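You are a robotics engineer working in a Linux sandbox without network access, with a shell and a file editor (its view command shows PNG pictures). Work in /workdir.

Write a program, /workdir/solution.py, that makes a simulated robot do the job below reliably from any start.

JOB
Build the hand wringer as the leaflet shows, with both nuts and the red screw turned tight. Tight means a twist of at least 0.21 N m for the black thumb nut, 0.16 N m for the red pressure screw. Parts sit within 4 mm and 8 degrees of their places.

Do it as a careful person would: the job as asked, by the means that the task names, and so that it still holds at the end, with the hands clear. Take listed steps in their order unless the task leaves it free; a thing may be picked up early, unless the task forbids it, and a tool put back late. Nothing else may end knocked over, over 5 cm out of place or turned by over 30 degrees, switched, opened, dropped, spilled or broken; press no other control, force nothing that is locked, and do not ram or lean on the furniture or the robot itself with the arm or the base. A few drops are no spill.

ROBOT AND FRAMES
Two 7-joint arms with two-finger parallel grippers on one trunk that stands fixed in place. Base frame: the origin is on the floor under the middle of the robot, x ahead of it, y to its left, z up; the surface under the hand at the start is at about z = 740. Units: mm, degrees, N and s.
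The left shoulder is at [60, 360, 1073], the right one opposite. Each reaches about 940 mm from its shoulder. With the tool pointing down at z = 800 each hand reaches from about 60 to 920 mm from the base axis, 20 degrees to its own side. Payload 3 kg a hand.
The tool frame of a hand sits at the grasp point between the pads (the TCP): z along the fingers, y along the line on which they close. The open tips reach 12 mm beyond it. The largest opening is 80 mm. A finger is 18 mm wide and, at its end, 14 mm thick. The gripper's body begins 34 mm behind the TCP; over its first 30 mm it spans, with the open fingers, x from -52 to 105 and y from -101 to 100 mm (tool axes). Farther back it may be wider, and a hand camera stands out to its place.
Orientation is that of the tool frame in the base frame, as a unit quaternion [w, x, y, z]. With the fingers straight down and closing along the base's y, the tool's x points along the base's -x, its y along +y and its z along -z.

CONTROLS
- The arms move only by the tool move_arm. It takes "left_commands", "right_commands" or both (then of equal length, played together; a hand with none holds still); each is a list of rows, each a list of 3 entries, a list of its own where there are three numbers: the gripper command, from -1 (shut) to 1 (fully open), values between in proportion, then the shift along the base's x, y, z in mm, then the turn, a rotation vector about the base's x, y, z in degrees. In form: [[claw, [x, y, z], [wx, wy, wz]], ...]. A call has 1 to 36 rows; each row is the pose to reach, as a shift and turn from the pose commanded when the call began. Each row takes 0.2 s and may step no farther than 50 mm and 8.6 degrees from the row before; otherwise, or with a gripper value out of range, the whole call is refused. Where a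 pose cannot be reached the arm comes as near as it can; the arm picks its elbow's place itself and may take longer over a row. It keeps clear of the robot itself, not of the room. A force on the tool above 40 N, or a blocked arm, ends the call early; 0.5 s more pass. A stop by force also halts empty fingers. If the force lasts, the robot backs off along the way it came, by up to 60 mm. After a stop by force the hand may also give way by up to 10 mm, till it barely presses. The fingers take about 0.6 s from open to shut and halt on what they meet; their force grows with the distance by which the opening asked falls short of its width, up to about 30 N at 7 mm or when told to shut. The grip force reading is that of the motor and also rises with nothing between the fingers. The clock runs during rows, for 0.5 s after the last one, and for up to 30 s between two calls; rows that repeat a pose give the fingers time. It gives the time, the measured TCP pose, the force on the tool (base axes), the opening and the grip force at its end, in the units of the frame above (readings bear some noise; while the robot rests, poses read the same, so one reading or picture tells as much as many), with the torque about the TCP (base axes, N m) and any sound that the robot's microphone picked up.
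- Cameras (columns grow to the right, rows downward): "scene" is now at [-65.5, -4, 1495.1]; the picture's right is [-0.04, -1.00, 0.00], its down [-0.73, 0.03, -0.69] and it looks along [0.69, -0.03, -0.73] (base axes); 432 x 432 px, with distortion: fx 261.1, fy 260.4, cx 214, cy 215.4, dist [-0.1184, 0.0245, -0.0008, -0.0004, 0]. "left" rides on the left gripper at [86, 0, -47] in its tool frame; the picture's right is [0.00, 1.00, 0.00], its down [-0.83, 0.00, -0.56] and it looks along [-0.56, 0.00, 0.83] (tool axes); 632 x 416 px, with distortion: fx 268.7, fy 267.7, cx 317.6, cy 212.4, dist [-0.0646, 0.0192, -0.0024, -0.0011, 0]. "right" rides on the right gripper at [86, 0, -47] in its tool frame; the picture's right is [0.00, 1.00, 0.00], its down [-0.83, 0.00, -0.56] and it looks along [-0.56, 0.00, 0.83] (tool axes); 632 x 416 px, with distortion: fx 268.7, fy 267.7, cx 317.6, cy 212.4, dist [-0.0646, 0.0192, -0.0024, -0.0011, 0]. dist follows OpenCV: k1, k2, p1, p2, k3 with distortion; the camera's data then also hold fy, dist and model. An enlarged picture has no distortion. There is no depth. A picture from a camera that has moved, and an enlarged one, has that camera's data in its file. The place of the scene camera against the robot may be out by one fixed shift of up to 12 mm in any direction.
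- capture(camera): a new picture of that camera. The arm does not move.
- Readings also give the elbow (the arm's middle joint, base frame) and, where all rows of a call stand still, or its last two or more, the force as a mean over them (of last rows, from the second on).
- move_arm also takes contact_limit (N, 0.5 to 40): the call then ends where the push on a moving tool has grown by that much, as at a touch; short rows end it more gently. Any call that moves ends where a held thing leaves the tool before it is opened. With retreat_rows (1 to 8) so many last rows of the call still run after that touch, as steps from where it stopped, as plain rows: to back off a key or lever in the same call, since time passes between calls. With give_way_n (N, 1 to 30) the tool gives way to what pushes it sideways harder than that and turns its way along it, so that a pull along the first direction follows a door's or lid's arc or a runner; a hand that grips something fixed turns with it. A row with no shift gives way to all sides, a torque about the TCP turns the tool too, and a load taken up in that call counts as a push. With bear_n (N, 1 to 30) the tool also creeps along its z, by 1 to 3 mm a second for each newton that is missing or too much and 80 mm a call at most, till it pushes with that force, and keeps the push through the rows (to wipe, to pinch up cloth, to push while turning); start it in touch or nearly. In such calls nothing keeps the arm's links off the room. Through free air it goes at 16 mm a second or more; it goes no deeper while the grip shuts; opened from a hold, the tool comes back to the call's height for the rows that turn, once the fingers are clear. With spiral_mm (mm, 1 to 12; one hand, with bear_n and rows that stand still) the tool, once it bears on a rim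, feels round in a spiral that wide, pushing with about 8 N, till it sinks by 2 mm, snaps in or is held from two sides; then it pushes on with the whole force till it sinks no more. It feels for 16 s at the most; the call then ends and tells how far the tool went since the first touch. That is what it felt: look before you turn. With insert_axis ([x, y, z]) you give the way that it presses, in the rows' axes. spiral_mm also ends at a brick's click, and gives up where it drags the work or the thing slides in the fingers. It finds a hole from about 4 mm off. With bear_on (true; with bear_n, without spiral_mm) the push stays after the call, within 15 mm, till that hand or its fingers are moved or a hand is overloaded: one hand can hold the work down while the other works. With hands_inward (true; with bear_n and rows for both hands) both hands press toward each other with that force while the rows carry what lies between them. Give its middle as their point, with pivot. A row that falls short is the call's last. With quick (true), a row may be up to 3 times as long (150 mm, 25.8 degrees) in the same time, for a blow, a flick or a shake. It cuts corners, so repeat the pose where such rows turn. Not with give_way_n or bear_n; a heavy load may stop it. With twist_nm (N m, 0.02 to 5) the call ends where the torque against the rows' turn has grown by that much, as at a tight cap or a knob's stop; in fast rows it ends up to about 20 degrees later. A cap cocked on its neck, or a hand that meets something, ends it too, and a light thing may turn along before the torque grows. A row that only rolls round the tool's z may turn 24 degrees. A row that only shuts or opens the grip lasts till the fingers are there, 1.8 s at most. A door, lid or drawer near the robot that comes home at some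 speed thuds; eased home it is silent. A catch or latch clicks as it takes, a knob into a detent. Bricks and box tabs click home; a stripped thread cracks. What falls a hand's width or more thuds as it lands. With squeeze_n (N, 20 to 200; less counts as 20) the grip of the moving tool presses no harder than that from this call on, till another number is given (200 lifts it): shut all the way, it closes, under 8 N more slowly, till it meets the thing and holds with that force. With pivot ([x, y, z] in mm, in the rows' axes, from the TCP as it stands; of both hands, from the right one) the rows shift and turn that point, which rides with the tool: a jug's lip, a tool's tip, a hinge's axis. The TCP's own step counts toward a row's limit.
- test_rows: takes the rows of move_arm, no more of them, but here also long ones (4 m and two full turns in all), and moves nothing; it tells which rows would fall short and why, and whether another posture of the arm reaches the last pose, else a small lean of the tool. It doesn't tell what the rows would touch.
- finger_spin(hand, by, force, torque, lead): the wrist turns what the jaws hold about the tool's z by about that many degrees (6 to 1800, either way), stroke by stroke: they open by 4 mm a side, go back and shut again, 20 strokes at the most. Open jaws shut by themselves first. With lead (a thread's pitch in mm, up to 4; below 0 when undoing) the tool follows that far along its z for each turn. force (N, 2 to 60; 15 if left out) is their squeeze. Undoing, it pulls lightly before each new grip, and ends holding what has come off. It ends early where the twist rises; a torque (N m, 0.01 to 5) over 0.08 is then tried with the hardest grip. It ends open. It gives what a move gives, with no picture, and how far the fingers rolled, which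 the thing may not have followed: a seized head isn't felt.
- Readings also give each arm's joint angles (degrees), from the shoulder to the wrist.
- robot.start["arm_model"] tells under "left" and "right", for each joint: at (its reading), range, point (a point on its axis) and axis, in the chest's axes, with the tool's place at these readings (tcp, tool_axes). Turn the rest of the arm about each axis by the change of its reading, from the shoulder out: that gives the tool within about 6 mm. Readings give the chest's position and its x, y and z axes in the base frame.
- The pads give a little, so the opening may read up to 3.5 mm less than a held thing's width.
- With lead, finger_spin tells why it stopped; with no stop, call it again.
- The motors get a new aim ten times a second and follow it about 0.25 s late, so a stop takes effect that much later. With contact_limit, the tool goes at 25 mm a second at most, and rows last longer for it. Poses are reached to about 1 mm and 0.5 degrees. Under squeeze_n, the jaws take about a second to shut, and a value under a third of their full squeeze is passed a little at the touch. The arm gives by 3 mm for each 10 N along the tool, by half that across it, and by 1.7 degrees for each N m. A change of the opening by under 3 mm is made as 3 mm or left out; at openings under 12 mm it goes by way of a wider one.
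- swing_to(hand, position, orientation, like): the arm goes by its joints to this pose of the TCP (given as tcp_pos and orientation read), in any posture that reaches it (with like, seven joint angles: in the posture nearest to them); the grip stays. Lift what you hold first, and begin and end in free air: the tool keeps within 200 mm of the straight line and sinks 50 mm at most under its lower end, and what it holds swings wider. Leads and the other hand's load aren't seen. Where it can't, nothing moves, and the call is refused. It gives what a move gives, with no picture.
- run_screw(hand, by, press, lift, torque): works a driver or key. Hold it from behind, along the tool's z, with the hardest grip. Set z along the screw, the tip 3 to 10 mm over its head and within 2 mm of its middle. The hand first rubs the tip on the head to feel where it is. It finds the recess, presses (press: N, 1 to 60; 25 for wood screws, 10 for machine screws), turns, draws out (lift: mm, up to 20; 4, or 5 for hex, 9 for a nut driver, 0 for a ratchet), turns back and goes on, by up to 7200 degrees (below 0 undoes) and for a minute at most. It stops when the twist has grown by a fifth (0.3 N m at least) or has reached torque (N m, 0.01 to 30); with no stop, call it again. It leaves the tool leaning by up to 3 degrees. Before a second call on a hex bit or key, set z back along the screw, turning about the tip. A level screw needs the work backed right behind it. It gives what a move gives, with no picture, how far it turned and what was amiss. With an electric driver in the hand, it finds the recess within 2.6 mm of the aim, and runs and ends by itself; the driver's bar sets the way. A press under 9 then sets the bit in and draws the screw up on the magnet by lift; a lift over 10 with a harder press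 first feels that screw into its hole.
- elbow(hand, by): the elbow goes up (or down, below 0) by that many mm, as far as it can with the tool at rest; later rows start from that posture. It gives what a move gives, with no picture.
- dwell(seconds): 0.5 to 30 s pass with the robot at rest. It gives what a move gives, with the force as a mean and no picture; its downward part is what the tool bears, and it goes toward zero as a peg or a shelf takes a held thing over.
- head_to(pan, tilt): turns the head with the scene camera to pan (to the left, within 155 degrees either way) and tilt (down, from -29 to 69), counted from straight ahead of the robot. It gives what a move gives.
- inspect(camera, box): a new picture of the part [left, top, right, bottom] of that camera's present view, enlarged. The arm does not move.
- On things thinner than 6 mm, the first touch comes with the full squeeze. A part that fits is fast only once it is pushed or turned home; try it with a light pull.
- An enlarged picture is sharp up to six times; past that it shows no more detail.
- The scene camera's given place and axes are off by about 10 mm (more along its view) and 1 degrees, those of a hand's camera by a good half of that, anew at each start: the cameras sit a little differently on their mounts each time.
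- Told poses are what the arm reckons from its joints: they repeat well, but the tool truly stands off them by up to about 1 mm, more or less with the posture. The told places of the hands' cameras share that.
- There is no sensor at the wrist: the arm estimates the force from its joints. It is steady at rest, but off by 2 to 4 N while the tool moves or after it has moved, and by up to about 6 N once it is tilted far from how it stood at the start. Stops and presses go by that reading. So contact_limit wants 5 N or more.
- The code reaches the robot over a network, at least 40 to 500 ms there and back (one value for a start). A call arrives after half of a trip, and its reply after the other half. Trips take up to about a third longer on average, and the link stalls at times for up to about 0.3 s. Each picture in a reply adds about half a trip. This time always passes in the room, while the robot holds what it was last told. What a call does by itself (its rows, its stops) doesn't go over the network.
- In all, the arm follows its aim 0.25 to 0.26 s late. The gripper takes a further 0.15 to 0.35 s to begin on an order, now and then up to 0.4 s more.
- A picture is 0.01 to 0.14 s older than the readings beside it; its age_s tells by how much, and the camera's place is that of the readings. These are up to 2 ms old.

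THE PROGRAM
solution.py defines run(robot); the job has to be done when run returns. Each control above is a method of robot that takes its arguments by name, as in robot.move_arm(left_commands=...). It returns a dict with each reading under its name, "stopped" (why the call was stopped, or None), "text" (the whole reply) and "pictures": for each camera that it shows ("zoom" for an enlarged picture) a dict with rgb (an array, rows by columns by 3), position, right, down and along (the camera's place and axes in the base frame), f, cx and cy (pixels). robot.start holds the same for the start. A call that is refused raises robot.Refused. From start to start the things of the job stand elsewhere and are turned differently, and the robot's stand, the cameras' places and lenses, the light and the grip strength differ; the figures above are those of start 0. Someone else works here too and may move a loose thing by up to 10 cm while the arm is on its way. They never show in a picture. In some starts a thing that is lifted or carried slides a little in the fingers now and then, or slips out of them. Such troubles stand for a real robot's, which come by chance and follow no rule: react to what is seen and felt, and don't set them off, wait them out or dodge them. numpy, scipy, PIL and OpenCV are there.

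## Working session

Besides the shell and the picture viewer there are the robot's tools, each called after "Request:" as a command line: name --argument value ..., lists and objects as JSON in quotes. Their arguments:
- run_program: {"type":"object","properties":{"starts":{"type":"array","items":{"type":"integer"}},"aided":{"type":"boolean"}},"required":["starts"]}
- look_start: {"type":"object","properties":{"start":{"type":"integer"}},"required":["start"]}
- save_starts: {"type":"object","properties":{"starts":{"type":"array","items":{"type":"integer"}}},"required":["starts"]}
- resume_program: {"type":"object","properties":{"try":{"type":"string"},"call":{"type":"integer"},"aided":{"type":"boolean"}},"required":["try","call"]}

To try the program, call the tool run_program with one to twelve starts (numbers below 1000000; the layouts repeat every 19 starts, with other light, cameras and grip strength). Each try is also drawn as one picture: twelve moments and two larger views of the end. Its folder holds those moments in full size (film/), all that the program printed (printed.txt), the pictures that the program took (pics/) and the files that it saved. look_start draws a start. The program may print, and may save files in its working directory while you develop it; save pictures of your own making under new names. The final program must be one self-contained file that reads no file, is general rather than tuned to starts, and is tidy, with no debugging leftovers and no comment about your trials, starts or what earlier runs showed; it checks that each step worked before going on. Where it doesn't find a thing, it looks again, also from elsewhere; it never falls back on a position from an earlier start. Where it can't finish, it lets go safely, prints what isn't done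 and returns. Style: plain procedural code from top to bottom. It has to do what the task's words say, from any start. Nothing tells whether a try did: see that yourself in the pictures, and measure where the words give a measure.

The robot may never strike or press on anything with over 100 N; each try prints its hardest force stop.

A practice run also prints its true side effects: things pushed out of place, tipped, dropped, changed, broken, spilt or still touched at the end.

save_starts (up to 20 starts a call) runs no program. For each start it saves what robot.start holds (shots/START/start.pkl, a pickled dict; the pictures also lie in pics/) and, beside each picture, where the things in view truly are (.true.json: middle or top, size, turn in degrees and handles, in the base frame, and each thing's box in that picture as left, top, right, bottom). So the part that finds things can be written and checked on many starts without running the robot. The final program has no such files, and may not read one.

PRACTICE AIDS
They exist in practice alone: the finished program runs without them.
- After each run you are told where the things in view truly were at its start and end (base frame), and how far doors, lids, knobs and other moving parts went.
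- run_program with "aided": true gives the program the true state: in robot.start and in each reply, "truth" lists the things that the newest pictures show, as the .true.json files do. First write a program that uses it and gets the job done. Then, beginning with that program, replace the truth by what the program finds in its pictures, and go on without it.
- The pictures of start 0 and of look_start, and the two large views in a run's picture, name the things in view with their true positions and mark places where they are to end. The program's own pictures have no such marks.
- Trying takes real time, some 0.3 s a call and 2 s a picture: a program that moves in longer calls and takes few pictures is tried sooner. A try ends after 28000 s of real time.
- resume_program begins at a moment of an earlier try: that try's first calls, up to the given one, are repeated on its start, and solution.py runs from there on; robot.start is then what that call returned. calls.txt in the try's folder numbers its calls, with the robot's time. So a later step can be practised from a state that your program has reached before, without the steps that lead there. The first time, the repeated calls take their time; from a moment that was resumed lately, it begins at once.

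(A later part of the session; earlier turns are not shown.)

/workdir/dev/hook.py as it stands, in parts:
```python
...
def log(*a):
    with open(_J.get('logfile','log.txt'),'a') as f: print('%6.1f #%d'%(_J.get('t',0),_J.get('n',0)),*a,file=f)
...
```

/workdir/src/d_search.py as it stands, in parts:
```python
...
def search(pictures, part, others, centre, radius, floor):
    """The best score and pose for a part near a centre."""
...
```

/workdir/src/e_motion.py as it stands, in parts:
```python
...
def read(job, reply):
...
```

```bash
cd /workdir && ls runs | tail -15; ls runs/026_start214 runs/026_start214/film; cat src/b_models.py; cat dev/snap.py; cat dev/hook.py; cat dev/hook2.py; cat dev/mk.py
```

```text
024_start210
024_start216
025_start200
026_start200
026_start208
026_start212
026_start213
026_start214
026_start215
026_start216
026_start217
026_start218
026_start223
026_start235
026_start24
runs/026_start214:
calls.txt
film
film.png
log.txt
pics
printed.txt
rec.pkl
snaps.pkl
solution.py

runs/026_start214/film:
00_0s.png
01_18s.png
02_43s.png
03_71s.png
04_127s.png
05_167s.png
06_232s.png
07_300s.png
08_376s.png
09_485s.png
10_600s.png
11_737s.png
# ---------------------------------------------------------------- the kit
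# The frame's origin lies under its middle on the board, with y along the rollers and the label towards -x.
# Each part is drawn the way it sits in the finished wringer.

TABLE_HEIGHT, BOARD_HEIGHT = 740, 9


def frame_shape():
    solids = [prism(rounded(69.7, 144.7, 12), (4, 10.6), GREEN, 1.6), box((-64, -44), (-45, 45), (10.5, 10.8), WHITE)]
    for end in (1, -1):
        plate = (121.2 * end, 132.8 * end)
        solids += [prism([(-54, 10.6), (54, 10.6), (29.5, 50), (-29.5, 50)], plate, GREEN, 0.8, 'y'),
                   box((-29.4, 29.4), plate, (50, 72), GREEN, 0.8),
                   prism(circle(2.85, 22.3 * end, 127 * end), (195.2, 222), STEEL, 0.8)]
        for side in (1, -1):
            outlines = [[(14.9, 50), (29.6, 50), (29.6, 195.2), (17.5, 195.2), (14.9, 192.2)],
                        [(6.6, 72), (14.9, 72), (14.9, 125.3), (6.6, 121.2)],
                        [(29.6, 66.5), (79.7, 77.5), (79.7, 84.6), (29.6, 84.6)]]
            solids += [prism(np.multiply(outline, (side, 1)), plate, GREEN, 0.8, 'y') for outline in outlines]
            solids.append(prism(circle(3.7, 62 * side, 127 * end), (84.6, 98.6), STEEL, 1.2))
    return shape(solids)


def board_shape():
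    strips = [((-249, 119), (440, 448.5)), ((-249, 119), (-488.5, -480)), ((-150, -30), (242, 250)),
              ((-133, -125), (-45, 75)), *product([(-180, -170), (-20, -10)], [(285, 427), (-374, -234)])]
    return shape([box((-250, 120), (-490, 450), (-BOARD_HEIGHT, 0), BLUE)] + [box(xs, ys, (0, 6), WOOD) for xs, ys in strips])


def roller_shape(crank):
    solids = [prism(circle(21), (-98, 98), WHITE, 1, 'y'),
              prism(circle(5.7), (-151 if crank else -137, 137), STEEL, 0, 'y'),
              prism(circle(10), (136.2, 140.8), STEEL, 0.5, 'y'), prism(circle(10), (-140.8, -136.2), STEEL, 0.5, 'y')]
    if crank:
        solids += [prism(np.vstack([circle(8.5), circle(8, 0, -55)]), (-155.5, -150.6), GREEN, 0.3, 'y'),
                   prism(circle(8.8, 0, -55), (-214.6, -155.5), RED, 0.7, 'y')]
    return shape(solids)


def gutter_shape():
    return shape([prism(rounded(27.6, 104.2, 7), (22.5, 24), STEEL), prism(rounded(27, 103.6, 7), (0, 22.5), MIRROR)])


def apron_shape():
    holes = [prism(circle(5.3, 0, y), (0.5, 8.7), HOLE) for y in (127, -127)]
    return shape([prism(rounded(24.9, 139.7, 6), (0.6, 8.6), WOOD, 0.5)] + holes)


def block_shape():
    ears = [box((12 * a, 20.7 * a), (6.6 * b, 10.9 * b), (0, 20), BRASS, 0.5) for a in (1, -1) for b in (1, -1)]
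    return shape([box((-14, 14), (-6.7, 6.7), (0, 20), BRASS, 0.3), prism(circle(6.3), (20, 30), BRASS, 2.4)] + ears)


def spring_shape():
    return shape([prism(circle(10.6), (0.3, 23.7), RED, 0.8), prism(circle(7.6), (0.2, 23.8), HOLE)])


def beam_shape():
    return shape([box((-21, 21), (-120, 120), (0, 13), BLACK, 0.4), box((-13.5, 13.5), (-138, 138), (0, 13), BLACK, 0.4)])


def bar_shape():
    holes = [prism(circle(4.3, 22.3 * end, 127 * end), (-0.1, 16.1), HOLE) for end in (1, -1)]
    holes.append(prism(circle(4.2), (-0.1, 22.1), HOLE))
    return shape([prism(rounded(29.2, 142.5, 6), (0, 16), GREEN, 0.7), prism(circle(12), (16, 22), BRASS, 0.5)] + holes)


def nut_shape():
    return shape([prism(circle(13.7), (4.2, 14.8), BLACK, 0.3), prism(circle(8.4), (0.2, 4.2), BLACK),
                  prism(circle(3.4), (0.1, 14.9), HOLE)])


def screw_shape():
    lobes = [(7, 13 * np.cos(a), 13 * np.sin(a)) for a in np.radians([0, 60, 120])] + [(17.6, 0, 0)]
    levels = [(47, 2.2), (49.6, 0), (60.4, 0), (63, 2.2)]
    knob = [solid([(x, y, z) for z, cut in levels for end in (1, -1) for x, y in circle(radius - cut, a * end, b * end)], RED)
            for radius, a, b in lobes]
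    return shape(knob + [prism(circle(3.6), (0, 47), STEEL, 1)])


def holder_shape():
    return shape([prism(rounded(25, 25, 4), (0, 40), WOOD, 0.5), prism(circle(5.2), (0.1, 40.1), HOLE)])


def leaflet_shape(half_width):
    return shape([prism([(-5, 0), (150, 268), (200, 268), (200, 0)], (-half_width, half_width), ROOM, 0, 'y')])


# ---------------------------------------------------------------- the robot's hand, in its tool frame

def skin(form, spacing):
    """Points spread over the surface of a shape, closer together along its sharp edges."""
    sharp = form.edges[dot(form.edges[:, 6:9], form.edges[:, 9:12]) < 0.5, :3]
    points = [form.corners, form.edges[:, :3]]
    for piece in form.solids:
        spans = zip(piece.corners.min(0), piece.corners.max(0))
        grid = np.array(list(product(*[np.linspace(a, b, int((b - a) / spacing) + 2) for a, b in spans])))
        depth = (grid @ piece.planes[:, :3].T + piece.planes[:, 3]).max(1)
        points.append(grid[(depth < 0.01) & (depth > -spacing)])
    return np.vstack([some[np.unique((some / size).round(), axis=0, return_index=True)[1]]
                      for some, size in ((np.vstack(points), spacing), (sharp, spacing / 3))])


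FINGER = shape([box((-9, 9), (0, 14), (-6, 12), ROBOT),
                solid([*product((-9, 9), (6, 14), [-6]), *product((-10.5, 10.5), (15, 26), (-24, -34))], ROBOT)])
PALM = shape([solid([*product((-18, 18), (-101, 101), [-34]), *product((-21, 21), (-101, 101), [-100])], ROBOT),
              box((-52, -30), (-16, 16), (-80, -45), ROBOT), box((72, 108), (-17, 17), (-84, -46), ROBOT),
              solid([*product([20], (-8, 8), (-88, -102)), *product([80], (-8, 8), (-62, -76))], ROBOT),
              prism(circle(46), (-265, -100), ROBOT), box((-35, 35), (-90, 90), (-140, -105), ROBOT)])
# The forearm is drawn from the wrist joint, with x towards the elbow and y towards the robot's middle.
FOREARM = shape([solid([(x, y, z) for x, z in circle(56) for y in (-55, 130)]
                       + [(x, y, z) for x, z in circle(58, 330) for y in (-60, 65)], ROBOT)])
# The room round the hand that the forearm's end may take up, whatever the posture.
SWEEP = shape([prism(circle(200), (-265, -150), ROBOT)])
FINGER_SKIN, PALM_SKIN, FOREARM_SKIN, SWEEP_SKIN = skin(FINGER, 4), skin(PALM, 11), skin(FOREARM, 22), skin(SWEEP, 30)


exec(open('/workdir/dev/k1.py').read().split("if sys.argv[0]")[0])
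import os
class Run:
    def __init__(s,name):
        s.name=name; s.d='/workdir/runs/'+name; s.R=records(s.d); s.S=pickle.load(open(s.d+'/snaps.pkl','rb'))
        files=[x for x in sorted(glob.glob(s.d+'/pics/*.png'),key=lambda x:int(os.path.basename(x).split('_')[0])) if 'zoom' in x]
        s.files=dict(zip([i for i,r in enumerate(s.R) if r[0]=='inspect'],files))
        st=s.R[0][2]
        for p in st['pictures'].values(): p['rgb']=cv2.imdecode(p['rgb'],1) if p['rgb'].ndim<3 else p['rgb']
        s.job=set_up(Record(start=st))
    def restore(s,sn):
        job=s.job
        for b,p in zip(job.bodies,sn['poses']): b.pose=p
        for b,p in zip(job.parts,sn['seats']): b.seat=p
        job.leaflet.shape=leaflet_shape(sn['leaf'])
        for a,v in zip(job.arms,sn['arms']):
            vars(a).update(v); a.held=None if v['held'] is None else job.bodies[v['held']]
        for c,v in zip((job.scene,job.arms[0].camera,job.arms[1].camera),sn['cams']): c.mount,c.gain,c.place=v
        return job,job.bodies[sn['part']],job.arms[sn['arm']=='right']
    def at(s,n,tag=None): return [x for x in s.S if x['n']<=n and tag in(None,x['tag'])][-1]
    def picture(s,i):
        job=s.job; cam=dict(scene=job.scene,left=job.arms[0].camera,right=job.arms[1].camera)[s.R[i][1]['camera']]
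        for j in range(max(0,i-6),i+1): read(job,s.R[j][2])
        robot=[b for a in job.arms for b in hand_bodies(a.tool,a.gap)+[Record(shape=FOREARM,pose=forearm_now(a))]]
        p=make_picture(loadpic(s.files[i]),cam.mount,cam.gain,robot); p.cam=cam.name; p.n=i; return p
    def pictures(s,sn,most=9):
        nxt=min([x['n'] for x in s.S if x['n']>sn['n']]+[1e9])
        return [s.picture(i) for i in sorted(s.files) if sn['n']<i<=nxt][:most]
    def rel(s,T): return vec(inverse(s.job.frame.pose)@T).round(1)
def crop(p,part,bodies,size=200,targets=None,pad=1.7):
    u=project(p,corners(part)); c=(u.min(0)+u.max(0))/2; h=np.ptp(u,axis=0).max()*pad/2; sc=size/2/h
    im=draw(p,[part] if targets is None else targets,bodies,sc); return cv2.getRectSubPix(im,(size,size),tuple(map(float,(c+.5)*sc)))
def label(im,t): cv2.putText(im,str(t),(2,12),0,0.42,(0,255,255),1); return im

# ---- development hooks (not part of the final program)
import pickle as _pk, time as _time, traceback as _tb, io as _io
np.set_printoptions(precision=2,suppress=True,linewidth=200)
_J={}
def log(*a):
    with open(_J.get('logfile','log.txt'),'a') as f: print('%6.1f #%d'%(_J.get('t',0),_J.get('n',0)),*a,file=f)
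def vec(T): return None if T is None else np.r_[T[:3,3],turn_vector(T)].round(2)
class _Rec:
    def __init__(s,r):
        s.r=r; s.start=r.start; s.Refused=r.Refused; s.f=None
        if not _J.get('replay'): s.f=_J['rec']=_io.BytesIO(); s.dump('start',{},r.start)
    def dump(s,n,k,r):
        if s.f is None: return
        r=dict(r); r['pictures']={c:dict(p,rgb=cv2.imencode('.png',p['rgb'],[cv2.IMWRITE_PNG_COMPRESSION,1])[1] if n=='start' else None) for c,p in r.get('pictures',{}).items()}
        _pk.dump((n,k,r),s.f); s.f.flush()
    def __getattr__(s,n):
        def f(**k):
            if _J.get('t',0)>3600: raise RuntimeError('time cap')
            r=getattr(s.r,n)(**k); s.dump(n,k,r); _J['n']=_J.get('n',0)+1; _J['t']=r.get('time_s',_J.get('t',0))
            if 'truth' in r: _J['truth']=r['truth']
            if n in('elbow','swing_to'): log('   ',n,k['hand'],r[k['hand']+'_joint angles'],r['stopped'] or '')
            if n in('move_arm','finger_spin'):
                h=k.get('hand') or ('left' if 'left_commands' in k else 'right')
                if r['stopped'] or n=='finger_spin' or norm(r[h+'_contact_force'])>9: log('   ',n,h,r[h+'_tcp_pos'],'F',r[h+'_contact_force'],'o',r[h+'_opening'],r.get('fingers rolled',''),(r['stopped'] or '')[:150])
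            return r
        return f
def _wrap(name,after):
    if name not in globals(): return
    g=globals()[name]
    def f(*a,**k):
        t=_time.process_time(); r=g(*a,**k); _J['dt']=round(_time.process_time()-t,1); after(r,*a,**k); return r
    globals()[name]=f
def rel(T): return None if T is None else vec(inverse(_J['job'].frame.pose)@T).round(1)
_wrap('set_up',lambda r,*a:_J.update(job=r))
_wrap('find_frame',lambda r,job:log('frame',vec(job.frame.pose),job.scene.gain,_J['dt']))
_wrap('calibrate',lambda r,job,v:log('calibrated',vec(job.frame.pose),*[(vec(a.camera.mount),a.camera.gain) for a in job.arms],_J['dt']))
_wrap('calibrate_scene',lambda r,job:log('scene',vec(job.scene.mount),_J['dt']))
_wrap('travel',lambda r,job,arm,goal,*a,**k:r or log('TRAVEL FAILED',arm.name,vec(goal),vec(arm.tool)))
#MORE
_run=run
def run(robot):
    try: _run(_Rec(robot))
    except EOFError: raise
    except Exception: log(_tb.format_exc()); print(_tb.format_exc()[-600:])
    log('end cpu',_time.process_time())
    _save()
    if 'rec' in _J:
        with open('rec.pkl','wb') as f: f.write(_J['rec'].getvalue())
_wrap('support',lambda r,*a:_J.update(sup=round(float(r),2)))
_wrap('find_leaflet',lambda r,job,arm:log('leaflet',r,rel(job.leaflet.pose)))
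_wrap('take_stock',lambda r,job,p:log('stock',_J['dt'],[(p.name[:9],None if p.pose is None else rel(p.pose)[:3].round().tolist()) for p in job.parts if p.seat is None]))
_wrap('look_closely',lambda r,job,part:log('look',part.name,r,rel(part.pose),_J['sup'],_J['dt']))
_wrap('plan',lambda r,job,part,*a:log('plan',part.name,*((None,) if r is None else (r.arm.name,round(r.cost,1),'w',r.grip.width,r.grip.opening,'pick',rel(part.pose@r.same@r.grip.pose@DOWN),'put',rel(r.goal@r.grip.pose@DOWN))),_J['dt']))
_wrap('grasp',lambda r,job,part,m:log('grasp',r,m.arm.gap,rel(part.pose),_J['sup']))
_wrap('measure',lambda r,job,arm,h:log('  measure',r,rel(arm.held.pose),'tool in part',vec(inverse(arm.hold)@DOWN).round(1),_J['sup'],_J['dt']))
_wrap('insert',lambda r,job,arm,*a:log('insert',r,arm.gap))
_wrap('put_down',lambda r,*a:log('put down'))
_wrap('twist_borne',lambda r,job,arm,*a:log('  borne',round(r,2),arm.moment[2],arm.joints[6],arm.tool[2,3]))
_wrap('recognise',lambda r,*a:_J.update(sup=round(float(r[0]),2)))
_wrap('tighten',lambda r,*a:log('tighten',r))
_wrap('install',lambda r,job,part,seat:log('DONE',part.name,np.round(misfit(part,job.frame.pose@seat),1)))
_wrap('survey_frame',lambda r,*a:log('survey frame'))
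_wrap('hang_crank',lambda r,job:job.parts[1].seat is not None and log('  crank',rel(job.parts[1].pose)[4],'frame',vec(job.frame.pose)[[0,1,5]]))
def _snap(tag,part=None,arm=None):
    job=_J['job']
    _J.setdefault('snaps',[]).append(dict(tag=tag,n=_J.get('n',0),part=next((k for k,b in enumerate(job.bodies) if b is part),None),arm=arm and arm.name,poses=[b.pose for b in job.bodies],seats=[p.seat for p in job.parts],leaf=job.leaflet.shape.high[1],
        arms=[{k:v for k,v in vars(a).items() if k not in('camera','held','balked')}|dict(held=next((k for k,b in enumerate(job.bodies) if b is a.held),None),balked=list(a.balked)) for a in job.arms],
        cams=[(c.mount,c.gain,c.place) for c in (job.scene,job.arms[0].camera,job.arms[1].camera)]))
def _before(name,fn):
    if name not in globals(): return
    g=globals()[name]
    def f(*a,**k): fn(*a,**k); return g(*a,**k)
    globals()[name]=f
_before('measure',lambda job,arm,*a:_snap('measure',arm.held,arm))
_before('look_closely',lambda job,part,*a:_snap('look',part))
_before('grasp',lambda job,part,m:_snap('grasp',part,m.arm))
_before('plan_seating',lambda job,part,*a:_snap('plan',part))
_before('look_everywhere',lambda job,part,*a:_snap('everywhere',part))
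def _save():
    with open(_J.get('dir','.')+'/snaps.pkl','wb') as f: _pk.dump(_J.get('snaps',[]),f)
import glob,sys,os
s=''.join(open(f).read() for f in sorted(glob.glob('/workdir/src/*.py')))
for f in sys.argv[1:]:
    if f!='clean': s+=open(f).read()
if 'clean' not in sys.argv:
    s+=open('/workdir/dev/hook.py').read().replace('#MORE',open('/workdir/dev/hook2.py').read() if os.path.exists('/workdir/dev/hook2.py') else '')
open('/workdir/solution.py','w').write(s.rstrip()+'\n'); compile(s,'s','exec'); print(len(s.split('\n')),'lines')
```

```bash
cd /workdir && cat src/c_vision.py; cat dev/n13.py dev/n14.py; cat dev/sub.py; dev/F 026_start213 | sed -n 50,90p
```

```text
# ---------------------------------------------------------------- fitting outlines to pictures

# Mean and spread of log(red / green) and log(blue / green) for each colour, after white balance.
HUES = np.array([(-0.62, -0.25, 0.24, 0.12), (1.05, 0.02, 0.4, 0.14), (0.2, -0.31, 0.07, 0.1), (0.22, -0.7, 0.16, 0.22),
                 (0.0, 0.0, 0.06, 0.05), (-0.055, 0.11, 0.06, 0.06), (-0.05, 0.08, 0.09, 0.08), (-0.27, 0.23, 0.06, 0.06),
                 (0, 0, 9, 9)] + [(-0.02, 0.04, 0.1, 0.1)] * 3)


def hue(rgb):
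    logs = np.log(rgb + 8)
    return logs[..., ::2] - logs[..., 1:2]


def likeness(rgb, colour):
    """From 0 to 1: how well pixels match a colour, whatever their brightness."""
    darkness = 8 / (rgb.mean(-1, keepdims=True) + 8)
    wanted = HUES[colour]
    off = (hue(rgb) - wanted[..., :2] * (1 - darkness)) / np.hypot(wanted[..., 2:], 0.2 * darkness)
    return 1 / (1 + (dot(off, off) / 3) ** 3)


def project(picture, points):
    local = (points - picture.pose[:3, 3]) @ picture.pose[:3, :3]
    return local[..., :2] / np.maximum(local[..., 2:], 1) * picture.focal + picture.centre


def in_picture(picture, pixels, border=4):
    return ((pixels > border) & (pixels < np.array(picture.rgb.shape[1::-1]) - 1 - border)).all(-1)


def sample(image, pixels):
    return cv2.remap(image, pixels.astype(np.float32), None, cv2.INTER_LINEAR, borderMode=cv2.BORDER_REPLICATE)


def outline(picture, body, bodies, most):
    """Points on the edges of a body that the picture should show, with the way across each edge."""
    eye, axes, edges = picture.pose[:3, 3], body.pose[:3, :3], body.shape.edges
    ray = edges[:, :3] - (eye - body.pose[:3, 3]) @ axes
    front_a, front_b = dot(ray, edges[:, 6:9]) < 0, dot(ray, edges[:, 9:12]) < 0
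    crease = front_a & front_b & (dot(edges[:, 6:9], edges[:, 9:12]) < 0.5)
    chosen = np.flatnonzero((front_a != front_b) | crease)
    chosen = chosen[in_picture(picture, project(picture, apply(body.pose, edges[chosen, :3])))]
    stride = max(1.0, len(chosen) / most)
    chosen = chosen[np.arange(0, len(chosen) - 0.5, stride).astype(int)]
    edges, crease, piece = edges[chosen], crease[chosen], body.shape.edge_solid[chosen]
    across = np.cross(edges[:, 3:6], unit(ray[chosen]))
    length = edges[:, 12] * stride * norm(across, axis=1)
    across = unit(across) * np.where(dot(across, edges[:, 6:9] + edges[:, 9:12]) < 0, -1, 1)[:, None]
    cut = edges[:, 13] * np.minimum(dot(across, edges[:, 6:9]), dot(across, edges[:, 9:12])).clip(0)
    cut[dot(edges[:, 6:9], edges[:, 9:12]) > 0.5] = 0
    points, across = apply(body.pose, edges[:, :3]), across @ axes.T
    count = len(points)
    rays = unit(np.vstack([points - 0.3 * across, points + 0.3 * across]) - eye)
    met = cast(eye, rays, [body] + [b for b in bodies if b is not body] + picture.robot)
    colour, behind = met.colour[:count], met.colour[count:]
    own = (met.owner == 0) & (met.piece == np.tile(piece, 2))
    drop = met.depth[count:] - norm(points - eye, axis=1)
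    keep = own[:count] & np.where(crease, own[count:] | (colour != behind), (drop > 3) | (colour != behind))
    keep &= (drop > -3) & (colour != MIRROR)
    return Record(points=(points - cut[:, None] * across)[keep], across=across[keep], length=length[keep],
                  colour=colour[keep], behind=behind[keep])


def find_edges(picture, line, reach):
    """Adds to each outline point the three likeliest edges within reach: their offsets in mm and their merits."""
    local = line.across @ picture.pose[:3, :2]
    line.pixel = (line.points - picture.pose[:3, 3]) @ picture.pose[:3, 2] * norm(local, axis=1) / picture.focal
    level = int(np.clip(np.ceil(np.log2(reach / np.median(line.pixel) / 22)), 0, len(picture.levels) - 1))
    step = 2.0 ** level
    half = int(np.clip(reach / np.median(line.pixel) / step, 3, 40)) + 3
    normal = unit(local) * step
    grid = project(picture, line.points)[:, None] + np.arange(-half, half + 1)[:, None] * normal[:, None]
    sideways = (normal[:, ::-1] * (1, -1))[:, None]
    profile = sum(sample(picture.levels[level], (grid + k * sideways) / step) for k in (-1.5, 0, 1.5)) / 3
    slope = ndimage.gaussian_filter1d(profile, 1.0, axis=1, order=1)
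    profile = ndimage.gaussian_filter1d(profile, 0.7, axis=1)
    tint = slope - unit(profile) * dot(slope, unit(profile))[..., None]
    strength = np.sqrt(dot(slope, slope) + 8 * dot(tint, tint))
    before, peak, after = strength[:, 2:-4], strength[:, 3:-3], strength[:, 4:-2]
    inner, outer, colour = profile[:, :-6], profile[:, 6:], line.colour[:, None]
    contrast = (peak / (profile[:, 3:-3].mean(2) + 40) / 0.04) ** 2
    merit = contrast / (1 + contrast) * (peak >= before) * (peak > after) * (0.05 + 0.95 * likeness(inner, colour))
    distinct = norm(HUES[line.colour, :2] - HUES[line.behind, :2], axis=1) > 0.22
    merit *= 1 - 0.9 * likeness(outer, colour) * (distinct & (line.colour != HOLE))[:, None]
    darker = (line.colour == HOLE) | ((line.colour == BLACK) & np.isin(line.behind, (ROOM, WOOD, WHITE)))
    merit[darker[:, None] & (inner.sum(2) > outer.sum(2))] *= 0.2
    place = np.arange(3 - half, half - 2) + (0.5 * (after - before) / np.maximum(2 * peak - before - after, 1e-6)).clip(-1, 1)
    best = np.argsort(-merit * (1 - 0.4 * (place / half) ** 2), axis=1)[:, :3]
    line.offsets = np.take_along_axis(place, best, 1) * step * line.pixel[:, None]
    line.merits = np.take_along_axis(merit, best, 1)
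    line.weight = line.length / np.maximum(4, 10 * line.pixel) * np.where(line.colour == line.behind, 0.25, 1)
    line.noise = np.hypot(0.25, 0.5 * line.pixel)


def leverage(line, axes):
    """How far each outline point moves across its edge for a shift (mm) and a turn (degrees) in these axes."""
    across = line.across @ axes[:3, :3]
    return np.hstack([across, np.radians(np.cross((line.points - axes[:3, 3]) @ axes[:3, :3], across))])


def freedom(things, spread, axes=None):
    """Lets bodies or pictures move together in a fit, by about this spread in the given axes or their own."""
    members = [(thing, np.eye(4) if axes is None else inverse(thing.pose) @ axes) for thing in things]
    return Record(members=members, spread=np.repeat(spread, 6 // len(spread)))


def fit(pictures, targets, bodies, freedoms, reaches, most=400):
    """Moves what is free until the outlines of the targets lie on the edges in the pictures."""
    stiffness = np.concatenate([free.spread for free in freedoms]) ** -2.0
    total = np.zeros(len(stiffness))
    for reach in reaches:
        lines, rows = [], []
        for picture, body in product(pictures, targets):
            line = outline(picture, body, bodies, most)
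            if len(line.points) < 5:
                continue
            find_edges(picture, line, reach)
            block = np.zeros((len(line.points), len(freedoms), 6))
            for k, free in enumerate(freedoms):
                for thing, axes in free.members:
                    if thing is body or thing is picture:
                        block[:, k] = leverage(line, thing.pose @ axes) * (1 if thing is body else -1)
            lines.append(line)
            rows.append(block.reshape(len(block), -1))
        if not lines:
            break
        rows = np.vstack(rows)
        offsets, merits, weight, noise = (np.concatenate([getattr(line, name) for line in lines])
                                          for name in ('offsets', 'merits', 'weight', 'noise'))
        change = np.zeros(len(total))
        for share in (0.6, 0.6, 0.45, 0.35, 0.25, 0.2, 0.15, 0.15):
            width = np.hypot(noise, share * reach)[:, None]
            belief = merits ** 2 * np.exp(-0.5 * ((offsets - (rows @ change)[:, None]) / width) ** 2)
            belief *= (weight / np.hypot(noise, 0.1 * reach) ** 2 / (belief.sum(1) + 0.15))[:, None]
            change = np.linalg.solve((rows.T * belief.sum(1)) @ rows + np.diag(stiffness),
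                                     rows.T @ dot(belief, offsets) - stiffness * total)
        total += change
        for free, part in zip(freedoms, change.reshape(-1, 6)):
            for thing, axes in free.members:
                thing.pose = thing.pose @ axes @ twist(part) @ inverse(axes)


def support(pictures, body, bodies):
    """The share of a body's outline that the pictures confirm, in the direction where it is least."""
    seen, expected = np.zeros((3, 3)), np.zeros((3, 3))
    for picture in pictures:
        line = outline(picture, body, bodies, 500)
        if len(line.points) >= 5:
            find_edges(picture, line, 2)
            found = (line.merits * (np.abs(line.offsets) < 2.5 * line.noise[:, None])).max(1)
            seen += (line.across.T * line.weight * np.minimum(1, 2 * found)) @ line.across
            expected += (line.across.T * line.weight) @ line.across
    if np.trace(expected) < 2:
        return 0.0
    return linalg.eigvalsh(seen + 0.03 * np.trace(seen) * np.eye(3), expected + 0.03 * np.trace(expected) * np.eye(3))[0]


def camera_pose(data):
    pose = shift(*data['position'])
    pose[:3, :3] = Rotation.from_matrix(np.column_stack([data['right'], data['down'], data['along']])).as_matrix()
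    return pose


def make_picture(data, mount, gain, robot):
    levels = [data['rgb'].astype(np.float32) * np.float32(gain)]
    for _ in range(3):
        levels.append(cv2.pyrDown(levels[-1]))
    return Record(rgb=levels[0], levels=levels, told=camera_pose(data), pose=camera_pose(data) @ mount,
                  focal=data['f'], centre=np.array([data['cx'], data['cy']]), robot=robot)


exec(open('/workdir/dev/snap.py').read())
r=Run(sys.argv[1]); ims=[]
for n in sys.argv[2:]:
    sn=r.at(int(n)-1,'measure'); job,part,arm=r.restore(sn); P=r.pictures(sn,2); Q=list(P); photograph=lambda *a:Q.pop(0)
    host=job.parts[10] if 'screw' in part.name else job.frame
    print(r.rel(part.pose),measure(job,arm,host),r.rel(part.pose))
    for p in P: ims.append(label(crop(p,part,known(job),300,[part,host],2.5),p.n))
mont(ims,4)
# replay chains of measure calls: n14.py name run... ; prints the in-hand z (tool in part) of each measure
exec(open('/workdir/dev/snap.py').read())
if os.environ.get('PATCH'): exec(open(os.environ['PATCH']).read())
ALL=[]
for name in sys.argv[2:]:
    r=Run(name); chain=None; out=[]
    for sn in r.S:
        if sn['tag']!='measure':
            if len(out)>2:
                o=np.array(out); print(name[9:],n0,'z',o[:,2].round(1)[:9],'sd',o[1:].std(0).round(2),'last',last[:3]); ALL.append(o[1:].std(0))
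            chain=None; out=[]; continue
        job,part,arm=r.restore(sn)
        if sys.argv[1] not in part.name or len(out)>8: continue
        if chain: arm.hold,arm.seen=chain; part.pose=arm.tool@arm.hold
        else: n0=sn['n']
        for p in job.parts:
            if p.seat is not None and p.pose[2,2]>0: p.pose=shift(z=(job.frame.pose@p.seat)[2,3]-p.pose[2,3])@p.pose
        Q=r.pictures(sn,2); photograph=lambda *a:Q.pop(0)
        host=job.parts[10] if 'screw' in part.name else job.frame
        measure(job,arm,host); chain=arm.hold,arm.seen; out.append(inverse(arm.hold)[:3,3]); last=r.rel(part.pose)
print('mean sd',np.mean(ALL,0))
def sub(f,a,b):
    f='/workdir/'+(f if '/' in f else 'src/'+f+'.py'); s=open(f).read(); assert s.count(a)==1,(f,a,s.count(a)); open(f,'w').write(s.replace(a,b))
def redef(f,name,text):
    import re
    f='/workdir/'+(f if '/' in f else 'src/'+f+'.py'); s=open(f).read(); m=re.search(r'^def %s\(.*?(?=\n\n\n|\Z)'%name,s,re.S|re.M); assert m,name
    open(f,'w').write(s[:m.start()]+text.strip('\n')+(s[m.end():] or '\n'))
 383.7 #204 grasp True 49.3 [-94.6 315.1 5.8 0.1 0. -90.1] 0.96
 398.3 #211 measure True [-61.4 0.1 134.1 1.2 0.2 -179.8] in [0.9 0.2 15.4 -0.2 -0.6 89.9] 0.92 0.5
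 401.0 #214 measure True [-62. 0.1 106.1 -0.4 0.3 -179.8] in [0.4 0.5 15.3 -0.2 -0.4 90.] 0.93 0.4
 403.6 #217 measure True [-62. -0.7 85.4 -0.3 0.1 179.8] in [0.8 0.4 14.6 -0.1 -0.6 89.9] 0.79 0.4
 403.6 #217 insert True 49.3
 414.9 #224 look apron board True [-61.9 -0.5 84.4 0. 0.2 -0.3] 0.91 2.1
 414.9 #224 DONE apron board [0.5 0.3]
 425.7 #231 look plain roller True [-89.7 225.2 21.7 0. -0. 90.] 0.85 1.9
 425.7 #231 plan plain roller left 2.7 w 42 56 pick [-119.7 225.2 24.7 0. -0. 180.] put [-0. -30. 122.8 -0. -0. -90.] 0.4
 431.2 #233 swing_to left [64.0, -73.1, -46.8, 131.7, -46.7, 107.1, -30.4] 
 444.9 #239 grasp True 41.5 [-89.2 225.8 21.7 0. -0. 90.] 0.95
 454.2 #242 swing_to left [63.8, -73.0, -46.6, 131.7, -46.4, 107.0, -30.7] 
 464.2 #246 swing_to left [65.6, -74.5, -46.7, 131.5, -47.5, 108.5, -29.8] 
 469.8 #248 TRAVEL FAILED left [565.43 -79.45 993.58 127.24 127.29 -0.04] [563.7 -71.7 1022.2 126.83 127.73 0.54]
 469.8 #248 insert False 41.5
 474.9 #250 swing_to left [64.0, -73.0, -46.6, 131.8, -46.7, 107.2, -30.4] 
 482.6 #255 measure True [-90.4 223.9 61. 4.3 5.1 89.8] in [1. 29.9 5.7 -4.9 4.8 89.9] 1.0 0.5
 486.8 #256 move_arm left [439.7, 225.1, 802.0] F [-0.2, -0.2, -0.2] o 31.6 r14 force on the tool passed its limit at 40 N (the readings are from after the stop)
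 489.7 #258 put down
 495.7 #261 swing_to left [64.1, -72.7, -46.7, 131.6, -46.5, 107.0, -30.5] 
 529.8 #280 stock 8.2 [('plain rol', [-112.0, 300.0, 25.0]), ('bearing b', [85.0, 339.0, 0.0]), ('bearing b', [85.0, 400.0, 0.0]), ('red sprin', [84.0, 280.0, -0.0]), ('red sprin', [85.0, 225.0, -0.0]), ('pressure ', [-90.0, -261.0, 5.0]), ('top bar', [-90.0, -343.0, 6.0]), ('thumb nut', [85.0, -341.0, 0.0]), ('thumb nut', [86.0, -237.0, 1.0]), ('pressure ', [84.0, -458.0, -1.0]), ('screw hol', [80.0, -430.0, -0.0])]
 552.6 #286 look plain roller True [-112.7 300.2 25.6 0.7 2.5 149.3] 0.89 1.8
 552.6 #286 plan plain roller right 2.5 w 42 56 pick [-112.6 300.2 28.6 -1. 1.8 59.3] put [-0. -0. 122.8 0. -0. 90.] 0.6
 571.8 #293 grasp True 41.5 [-113.6 297.8 25.6 -1.9 0.5 -30.8] 0.9
 581.6 #299 measure True [-0.1 2.5 244.3 -0.3 0.3 0.4] in [-0. -2.3 4.1 0.2 -0.1 89.7] 0.69 2.2
 586.4 #302 measure True [0.7 0.4 211.7 0.2 0.3 0.5] in [-0.7 -3.2 5.2 0.1 -0.2 89.7] 0.72 0.4
 587.7 #305 measure True [-0.4 0.7 212.5 -0.3 0.3 -0.] in [-0.4 -3.2 5.4 0.2 -0.1 89.7] 0.85 0.5
 589.2 #308 measure True [-0.3 -0.6 212.9 0.2 0.3 -0.] in [-0.1 -3.2 5.2 0.2 -0.1 89.6] 0.78 0.5
 596.7 #313 measure True [0.4 -0.2 139. -0.4 0.3 -0.1] in [-0.5 -2.7 4.1 0.2 -0.2 89.7] 0.71 0.5
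 598.1 #316 measure True [-0.2 -0.2 138. 0.1 0.4 -0.1] in [-0.5 -2.5 3.7 0.1 -0.1 89.8] 0.71 2.2
 601.2 #319 measure True [-0.2 -0.2 137.5 0.1 0.4 -0.1] in [-0.6 -2.4 3.7 0.2 -0.2 89.8] 0.71 0.4
 604.5 #323 measure True [0.2 -0. 119.9 -0.1 0.4 0.1] in [-0. -2.6 3.4 0.1 -0.3 89.8] 0.71 0.5
 604.5 #323 insert True 41.5
 616.6 #330 look plain roller True [1.2 0.2 119.4 0.3 -0. 0.2] 0.81 2.3
 616.6 #330 DONE plain roller [1.2 0.4]
 632.8 #338 look bearing block True [85.1 339.7 1.3 0. -0. 0.] 0.76 2.2
 632.8 #338 plan bearing block left 5.4 w 13.4 27.4 pick [86. 339.7 23.3 0. 7.5 0.] put [0.9 -127. 168.9 -0. 7.5 -0.] 0.4
 647.5 #344 grasp True 13.0 [84.4 340.2 1.3 0. -0. 0.3] 0.87
 657.1 #349 measure True [1. -125.4 258.3 -0.5 -0. -0.6] in [0.3 -1.2 23.9 0.3 7.6 0.6] 0.82 0.4
 659.7 #352 measure True [0.6 -126.9 229.8 0. 0. -0.1] in [-0.1 -1.3 23.1 0.3 7.6 0.5] 0.82 0.4
 661.0 #355 measure True [-0.5 -127. 231.1 0. 0. -0.1] in [0. -1.1 22.9 0.3 7.6 0.5] 0.82 0.4
```

```bash
cd /workdir && cat dev/m1.py; python3 dev/m1.py 026_start213 222 262
```

```text
exec(open('/workdir/dev/k1.py').read().split("if sys.argv[0]")[0])
R=records('/workdir/runs/'+sys.argv[1])
for i in range(int(sys.argv[2]),int(sys.argv[3])+1):
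    name,k,r=R[i]; h=k.get('hand') or ('left' if 'left_commands' in k else 'right' if 'right_commands' in k else None)
    if h is None: continue
    rows=k.get(h+'_commands')
    print(i,r['time_s'],name[:4],(len(rows),round(rows[-1][0]*40+40),round(rows[-1][2][2])) if rows else r.get('fingers rolled'),r[h+'_tcp_pos'],r[h+'_joint angles'][6],'F',r[h+'_contact_force'],'M',r[h+'_moment'],r[h+'_opening'],r[h+'_grip_force'])
223 414.9 move (19, 80, 119) [415.3, -82.5, 993.7] 79.8 F [-0.1, 0.0, -0.4] M [-0.09, 0.07, 0.22] 80.0 0.1
226 418.6 move (8, 80, 0) [432.5, 160.0, 947.8] 49.4 F [0.2, 0.0, 0.6] M [0.07, 0.09, 0.1] 80.0 0.0
227 419.4 elbo None [432.4, 159.9, 947.9] 49.4 F [0.0, 0.0, 0.6] M [0.08, 0.08, 0.09] 80.0 0.0
229 424.7 move (19, 80, -119) [492.3, 269.1, 926.2] -84.7 F [-0.7, -0.9, -0.5] M [0.08, -0.17, 0.11] 80.0 0.0
230 425.7 elbo None [492.3, 268.9, 926.2] -87.9 F [-1.7, -0.7, 0.9] M [-0.02, -0.2, 0.1] 80.0 0.1
232 429.3 move (10, 56, 0) [491.5, 268.7, 1170.3] -74.2 F [-0.7, -0.1, -1.5] M [-0.06, 0.12, 0.07] 56.1 0.1
233 431.2 swin None [400.5, 480.6, 1179.8] -30.4 F [-0.2, -1.7, -0.6] M [0.12, 0.01, 0.14] 56.1 0.1
234 435.8 move (20, 56, -120) [445.1, 174.9, 833.8] -102.6 F [-0.1, -0.5, 0.1] M [0.03, 0.14, 0.23] 56.1 0.0
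235 437.5 elbo None [445.2, 175.0, 833.9] -110.2 F [-0.1, -1.4, -0.4] M [0.24, 0.01, 0.1] 56.1 0.0
236 438.3 move (1, 56, 0) [445.2, 175.7, 827.8] -109.5 F [0.2, -0.5, -0.4] M [-0.06, 0.06, 0.21] 56.1 0.1
238 443.1 move (20, 56, 0) [446.4, 176.3, 771.8] -103.7 F [-0.4, 0.0, 0.5] M [0.03, 0.16, 0.11] 56.1 0.1
239 444.9 move (1, 0, 0) [446.3, 176.3, 771.7] -103.6 F [-1.1, 1.6, 4.3] M [0.11, 0.63, -0.1] 41.5 44.9
240 447.7 move (11, 0, 0) [445.7, 176.4, 827.1] -109.6 F [0.5, -0.7, -6.5] M [0.07, 0.28, 0.18] 41.5 45.1
241 451.3 move (14, 0, 0) [446.4, 176.4, 1169.8] -123.4 F [-0.4, 0.7, -6.5] M [0.03, 0.14, 0.19] 41.5 45.0
242 454.2 swin None [399.5, 480.5, 1180.6] -30.7 F [0.3, -1.1, -5.8] M [0.0, 0.07, 0.11] 41.5 45.0
243 458.8 move (20, 0, -29) [557.7, -53.3, 1026.3] -21.4 F [-1.0, 0.4, -5.1] M [-0.17, 0.04, 0.11] 41.5 44.9
244 459.9 move (5, 0, -1) [563.9, -70.7, 1022.8] -15.6 F [0.1, -1.0, -5.9] M [-0.11, 0.07, 0.02] 41.5 44.9
245 460.6 move (6, 0, 0) [564.3, -69.0, 1035.1] -16.9 F [-0.8, 0.8, -5.2] M [-0.09, -0.04, 0.07] 41.5 45.0
246 464.2 swin None [400.2, 480.2, 1179.6] -29.8 F [-0.5, -0.1, -5.2] M [0.09, -0.08, 0.03] 41.5 45.1
247 468.8 move (20, 0, -28) [557.1, -53.1, 1028.2] -20.0 F [-0.7, 0.0, -5.1] M [-0.03, 0.09, 0.11] 41.5 45.1
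248 469.8 move (5, 0, -2) [563.7, -71.7, 1022.2] -15.4 F [-1.0, 0.2, -4.7] M [-0.12, 0.01, 0.2] 41.5 45.1
249 471.3 move (6, 0, 0) [564.6, -70.3, 1035.0] -16.0 F [0.6, -0.3, -5.1] M [-0.05, 0.12, 0.07] 41.5 45.2
250 474.9 swin None [399.5, 479.7, 1180.2] -30.4 F [0.3, -1.0, -6.2] M [0.09, -0.02, 0.21] 41.5 44.7
251 479.5 move (20, 0, -120) [446.0, 175.8, 833.2] -102.7 F [0.4, -1.8, -5.0] M [0.25, 0.2, 0.0] 41.5 44.9
252 481.4 elbo None [445.8, 176.0, 833.4] -110.4 F [-0.4, -1.2, -6.3] M [0.2, 0.14, 0.08] 41.5 45.2
253 482.6 move (2, 0, 0) [445.8, 175.5, 817.4] -108.4 F [0.5, -0.6, -5.3] M [0.17, 0.27, 0.15] 41.5 44.8
256 486.8 move (20, 0, 60) [439.7, 225.1, 802.0] -49.3 F [-0.2, -0.2, -0.2] M [-0.01, -0.09, 0.04] 31.6 0.6
257 487.7 move (1, 56, 0) [439.7, 225.2, 801.9] -49.2 F [-0.3, -0.3, -0.7] M [-0.01, -0.09, 0.04] 55.5 0.1
258 489.7 move (7, 56, 0) [439.3, 225.4, 856.6] -60.2 F [-0.6, -0.6, -0.1] M [0.19, -0.07, -0.07] 55.5 0.1
260 493.3 move (13, 80, 0) [439.7, 225.2, 1170.0] -70.2 F [-0.2, -0.8, -1.3] M [0.13, 0.04, -0.1] 79.4 0.0
261 495.7 swin None [400.7, 479.3, 1180.5] -30.5 F [-0.4, -0.3, -0.3] M [0.11, -0.07, 0.1] 79.4 0.0
262 499.3 move (11, 80, 60) [391.9, 271.4, 1042.3] 43.1 F [0.2, -0.3, -0.1] M [0.04, 0.09, 0.13] 79.4 0.2
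```

View /workdir/runs/026_start214/film.png

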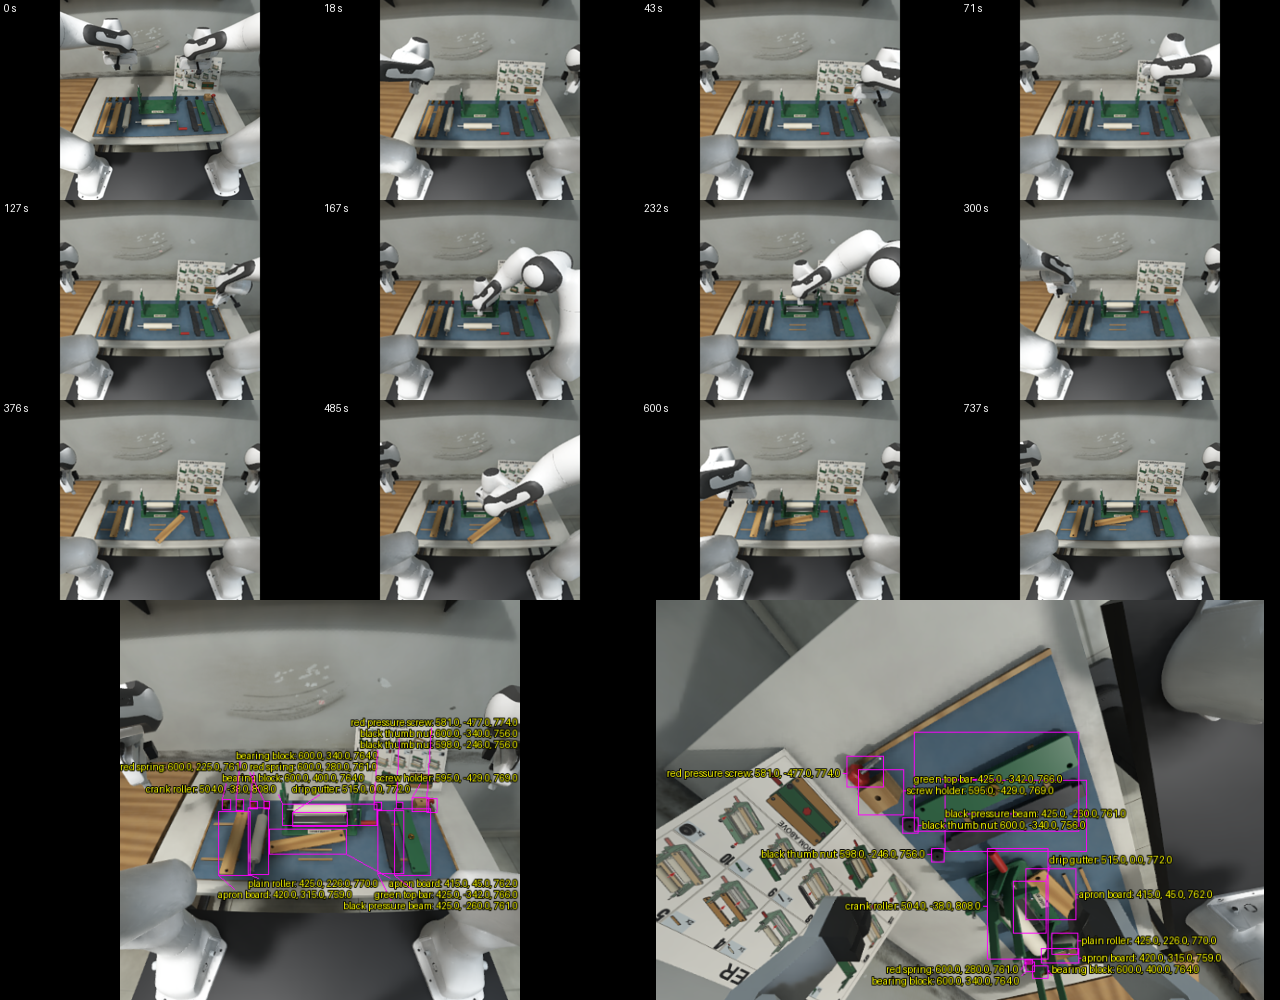

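```bash
cd /workdir && cat > dev/p1.py <<'E'
import glob,re
for d in sorted(glob.glob('/workdir/runs/0[12]*')):
    try: L=open(d+'/log.txt').read().split('\n')
    except: continue
    fr=None
    for i,l in enumerate(L):
        m=re.search(r'calibrated \[\s*([-\d.]+)\s+([-\d.]+)',l)
        if m: fr=float(m[1]),float(m[2])
        if 'left the tool' in l and fr:
            p=eval(re.search(r'\[.*?\]',l)[0])
            nxt=[x for x in L[i:] if re.search(r' look .* True| end cpu',x)][0]
            k=L.index(nxt); plans=[]
            for x in L[k+1:k+4]:
                if ' plan ' in x: plans.append('N' if 'None' in x else re.search(r'(left|right) ([\d.]+)',x)[2])
            name=[re.search(r'plan (\w+ \w+)',x)[1] for x in L[:i] if ' plan ' in x][-1]
            print(d[14:].replace('_start',':'),name[-7:],'at',round(p[0]-fr[0]),round(p[1]-fr[1]),round(p[2]-749),'->',[round(float(v)) for v in re.search(r'\[(.*?)\]',nxt)[1].split()] if 'look' in nxt else 'LOST',plans)
E
python3 dev/p1.py
```

```text
019:0 g block at 32 317 219 -> [26, 320, 12, 70, -68, -68] ['35.8']
019:0 g block at 10 320 292 -> LOST []
019:12  roller at -155 19 71 -> [-150, 16, 22, 1, 90, -1] ['3.5']
019:12  spring at 86 281 218 -> [87, 280, 1, 0, 0, 0] ['2.6']
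020:1 n board at -56 293 263 -> [-97, 314, 5, 0, 0, -90] ['3.4']
020:1 n board at -65 315 48 -> [-96, 314, 6, 0, 0, 90] ['3.4']
020:1 n board at -65 315 74 -> [-94, 313, 5, 0, 0, 91] ['3.4']
020:14 n board at -48 278 263 -> [-51, 313, 15, 0, 0, -105] ['1.0']
020:14  spring at 87 226 70 -> [75, 419, 1, 0, 0, -140] ['3.1']
020:15  spring at 68 205 276 -> [154, 300, 3, -24, 93, 48] ['8.9']
020:15  spring at 75 277 275 -> [123, 271, 12, -123, 8, 116] ['10.8']
020:15 umb nut at 84 -340 36 -> [84, -340, 0, 0, 0, 4] ['0.3']
020:3 g block at 85 339 80 -> [85, 338, 1, 0, 0, 0] ['5.5']
020:3  spring at -170 -80 64 -> [85, 278, 1, 0, 0, -179] ['3.5']
020:3 umb nut at 31 -229 168 -> [55, -228, 15, 56, 72, -59] ['10.3']
020:3 umb nut at -93 -248 274 -> [-136, -304, 16, 8, -180, 0] ['N', 'N']
020:5  gutter at -73 -436 74 -> [-88, -436, 0, 0, 0, -90] ['1.1']
020:5  roller at -121 215 208 -> [-89, 220, 24, 1, 2, 96] ['4.7']
020:6 umb nut at -25 -132 255 -> [-22, -127, 230, 2, 180, 0] ['N', '26.4']
020:6 umb nut at -26 -131 256 -> [-22, -127, 230, -10, 180, 0] ['N', '26.4']
020:6 umb nut at -25 -131 254 -> [-22, -127, 230, 2, 180, 0] ['N', '26.4']
020:6 umb nut at -25 -131 254 -> [-22, -127, 230, 0, 180, 0] ['N', '26.4']
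020:6 umb nut at -25 -130 254 -> [-22, -127, 230, -10, 180, 0] ['N', '26.4']
020:6 umb nut at -25 -131 254 -> [-22, -127, 230, 180, -2, 0] ['N', '26.4']
020:6 umb nut at -26 -131 254 -> [-22, -127, 230, -1, 180, 0] ['N', '26.4']
020:6 umb nut at -27 -131 254 -> LOST []
020:7 umb nut at 26 127 252 -> LOST []
020:9  gutter at -93 -435 58 -> [-90, -435, 1, -1, 0, 90] ['0.6']
020:9 n board at -97 397 44 -> [-96, 397, 6, 0, 0, 91] ['1.0']
020:9  spring at 73 276 43 -> [58, 276, 11, -5, 86, -2] ['8.0']
021:11 g block at 72 308 215 -> [78, 351, 12, 43, -100, -100] ['N', '16.9']
021:11  spring at 87 226 72 -> [95, 224, 12, 4, 90, -4] ['N', '10.4']
021:17  spring at -80 300 79 -> [-81, 300, 1, 0, 0, -84] ['3.8']
021:17  spring at -80 298 57 -> LOST []
021:22  roller at -154 16 54 -> [-149, 16, 20, 1, 83, -1] ['2.7']
021:22 n board at -95 315 152 -> [-94, 314, 6, 0, 0, -89] ['1.4']
021:25 umb nut at -106 -302 95 -> [-108, -302, 0, 0, 0, -88] ['1.5']
024:200 n board at -62 0 165 -> [-61, 0, 85, 0, 0, 0] []
024:202  gutter at -78 -435 52 -> [-89, -435, -1, -1, 0, -90] ['0.6']
024:202  gutter at 0 0 107 -> [-2, 1, 11, 0, -1, 1] []
024:202  roller at -155 15 158 -> [-148, 14, 20, 0, 77, -1] ['3.2']
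024:209  gutter at -59 -436 47 -> [-89, -436, 0, 0, 0, 89] ['1.1']
024:209  roller at -119 225 165 -> [-89, 220, 19, 0, 0, 90] ['5.1']
026:200 g block at 89 427 77 -> [88, 424, 2, 0, 0, 3] ['5.1']
026:200 umb nut at 19 -303 223 -> [22, -302, 1, 0, 0, 2] ['1.2']
026:214 n board at -158 -79 210 -> [-168, -37, 6, 2, -2, -140] ['1.1']
026:214 n board at -31 -16 263 -> [-100, 44, 7, -1, -1, 11] ['N', 'N', 'N']
026:218  spring at 44 218 274 -> LOST []
026:235  roller at -116 293 384 -> [-130, 352, 25, 0, 2, -161] ['0.7']
026:235 g block at 85 401 238 -> [86, 399, 0, 0, 0, 0] ['5.0']
026:235 g block at 85 340 205 -> [84, 340, 1, 0, 0, 0] ['5.1']
026:235  spring at 86 281 172 -> [84, 280, 0, 0, 0, 130] ['2.6']
```

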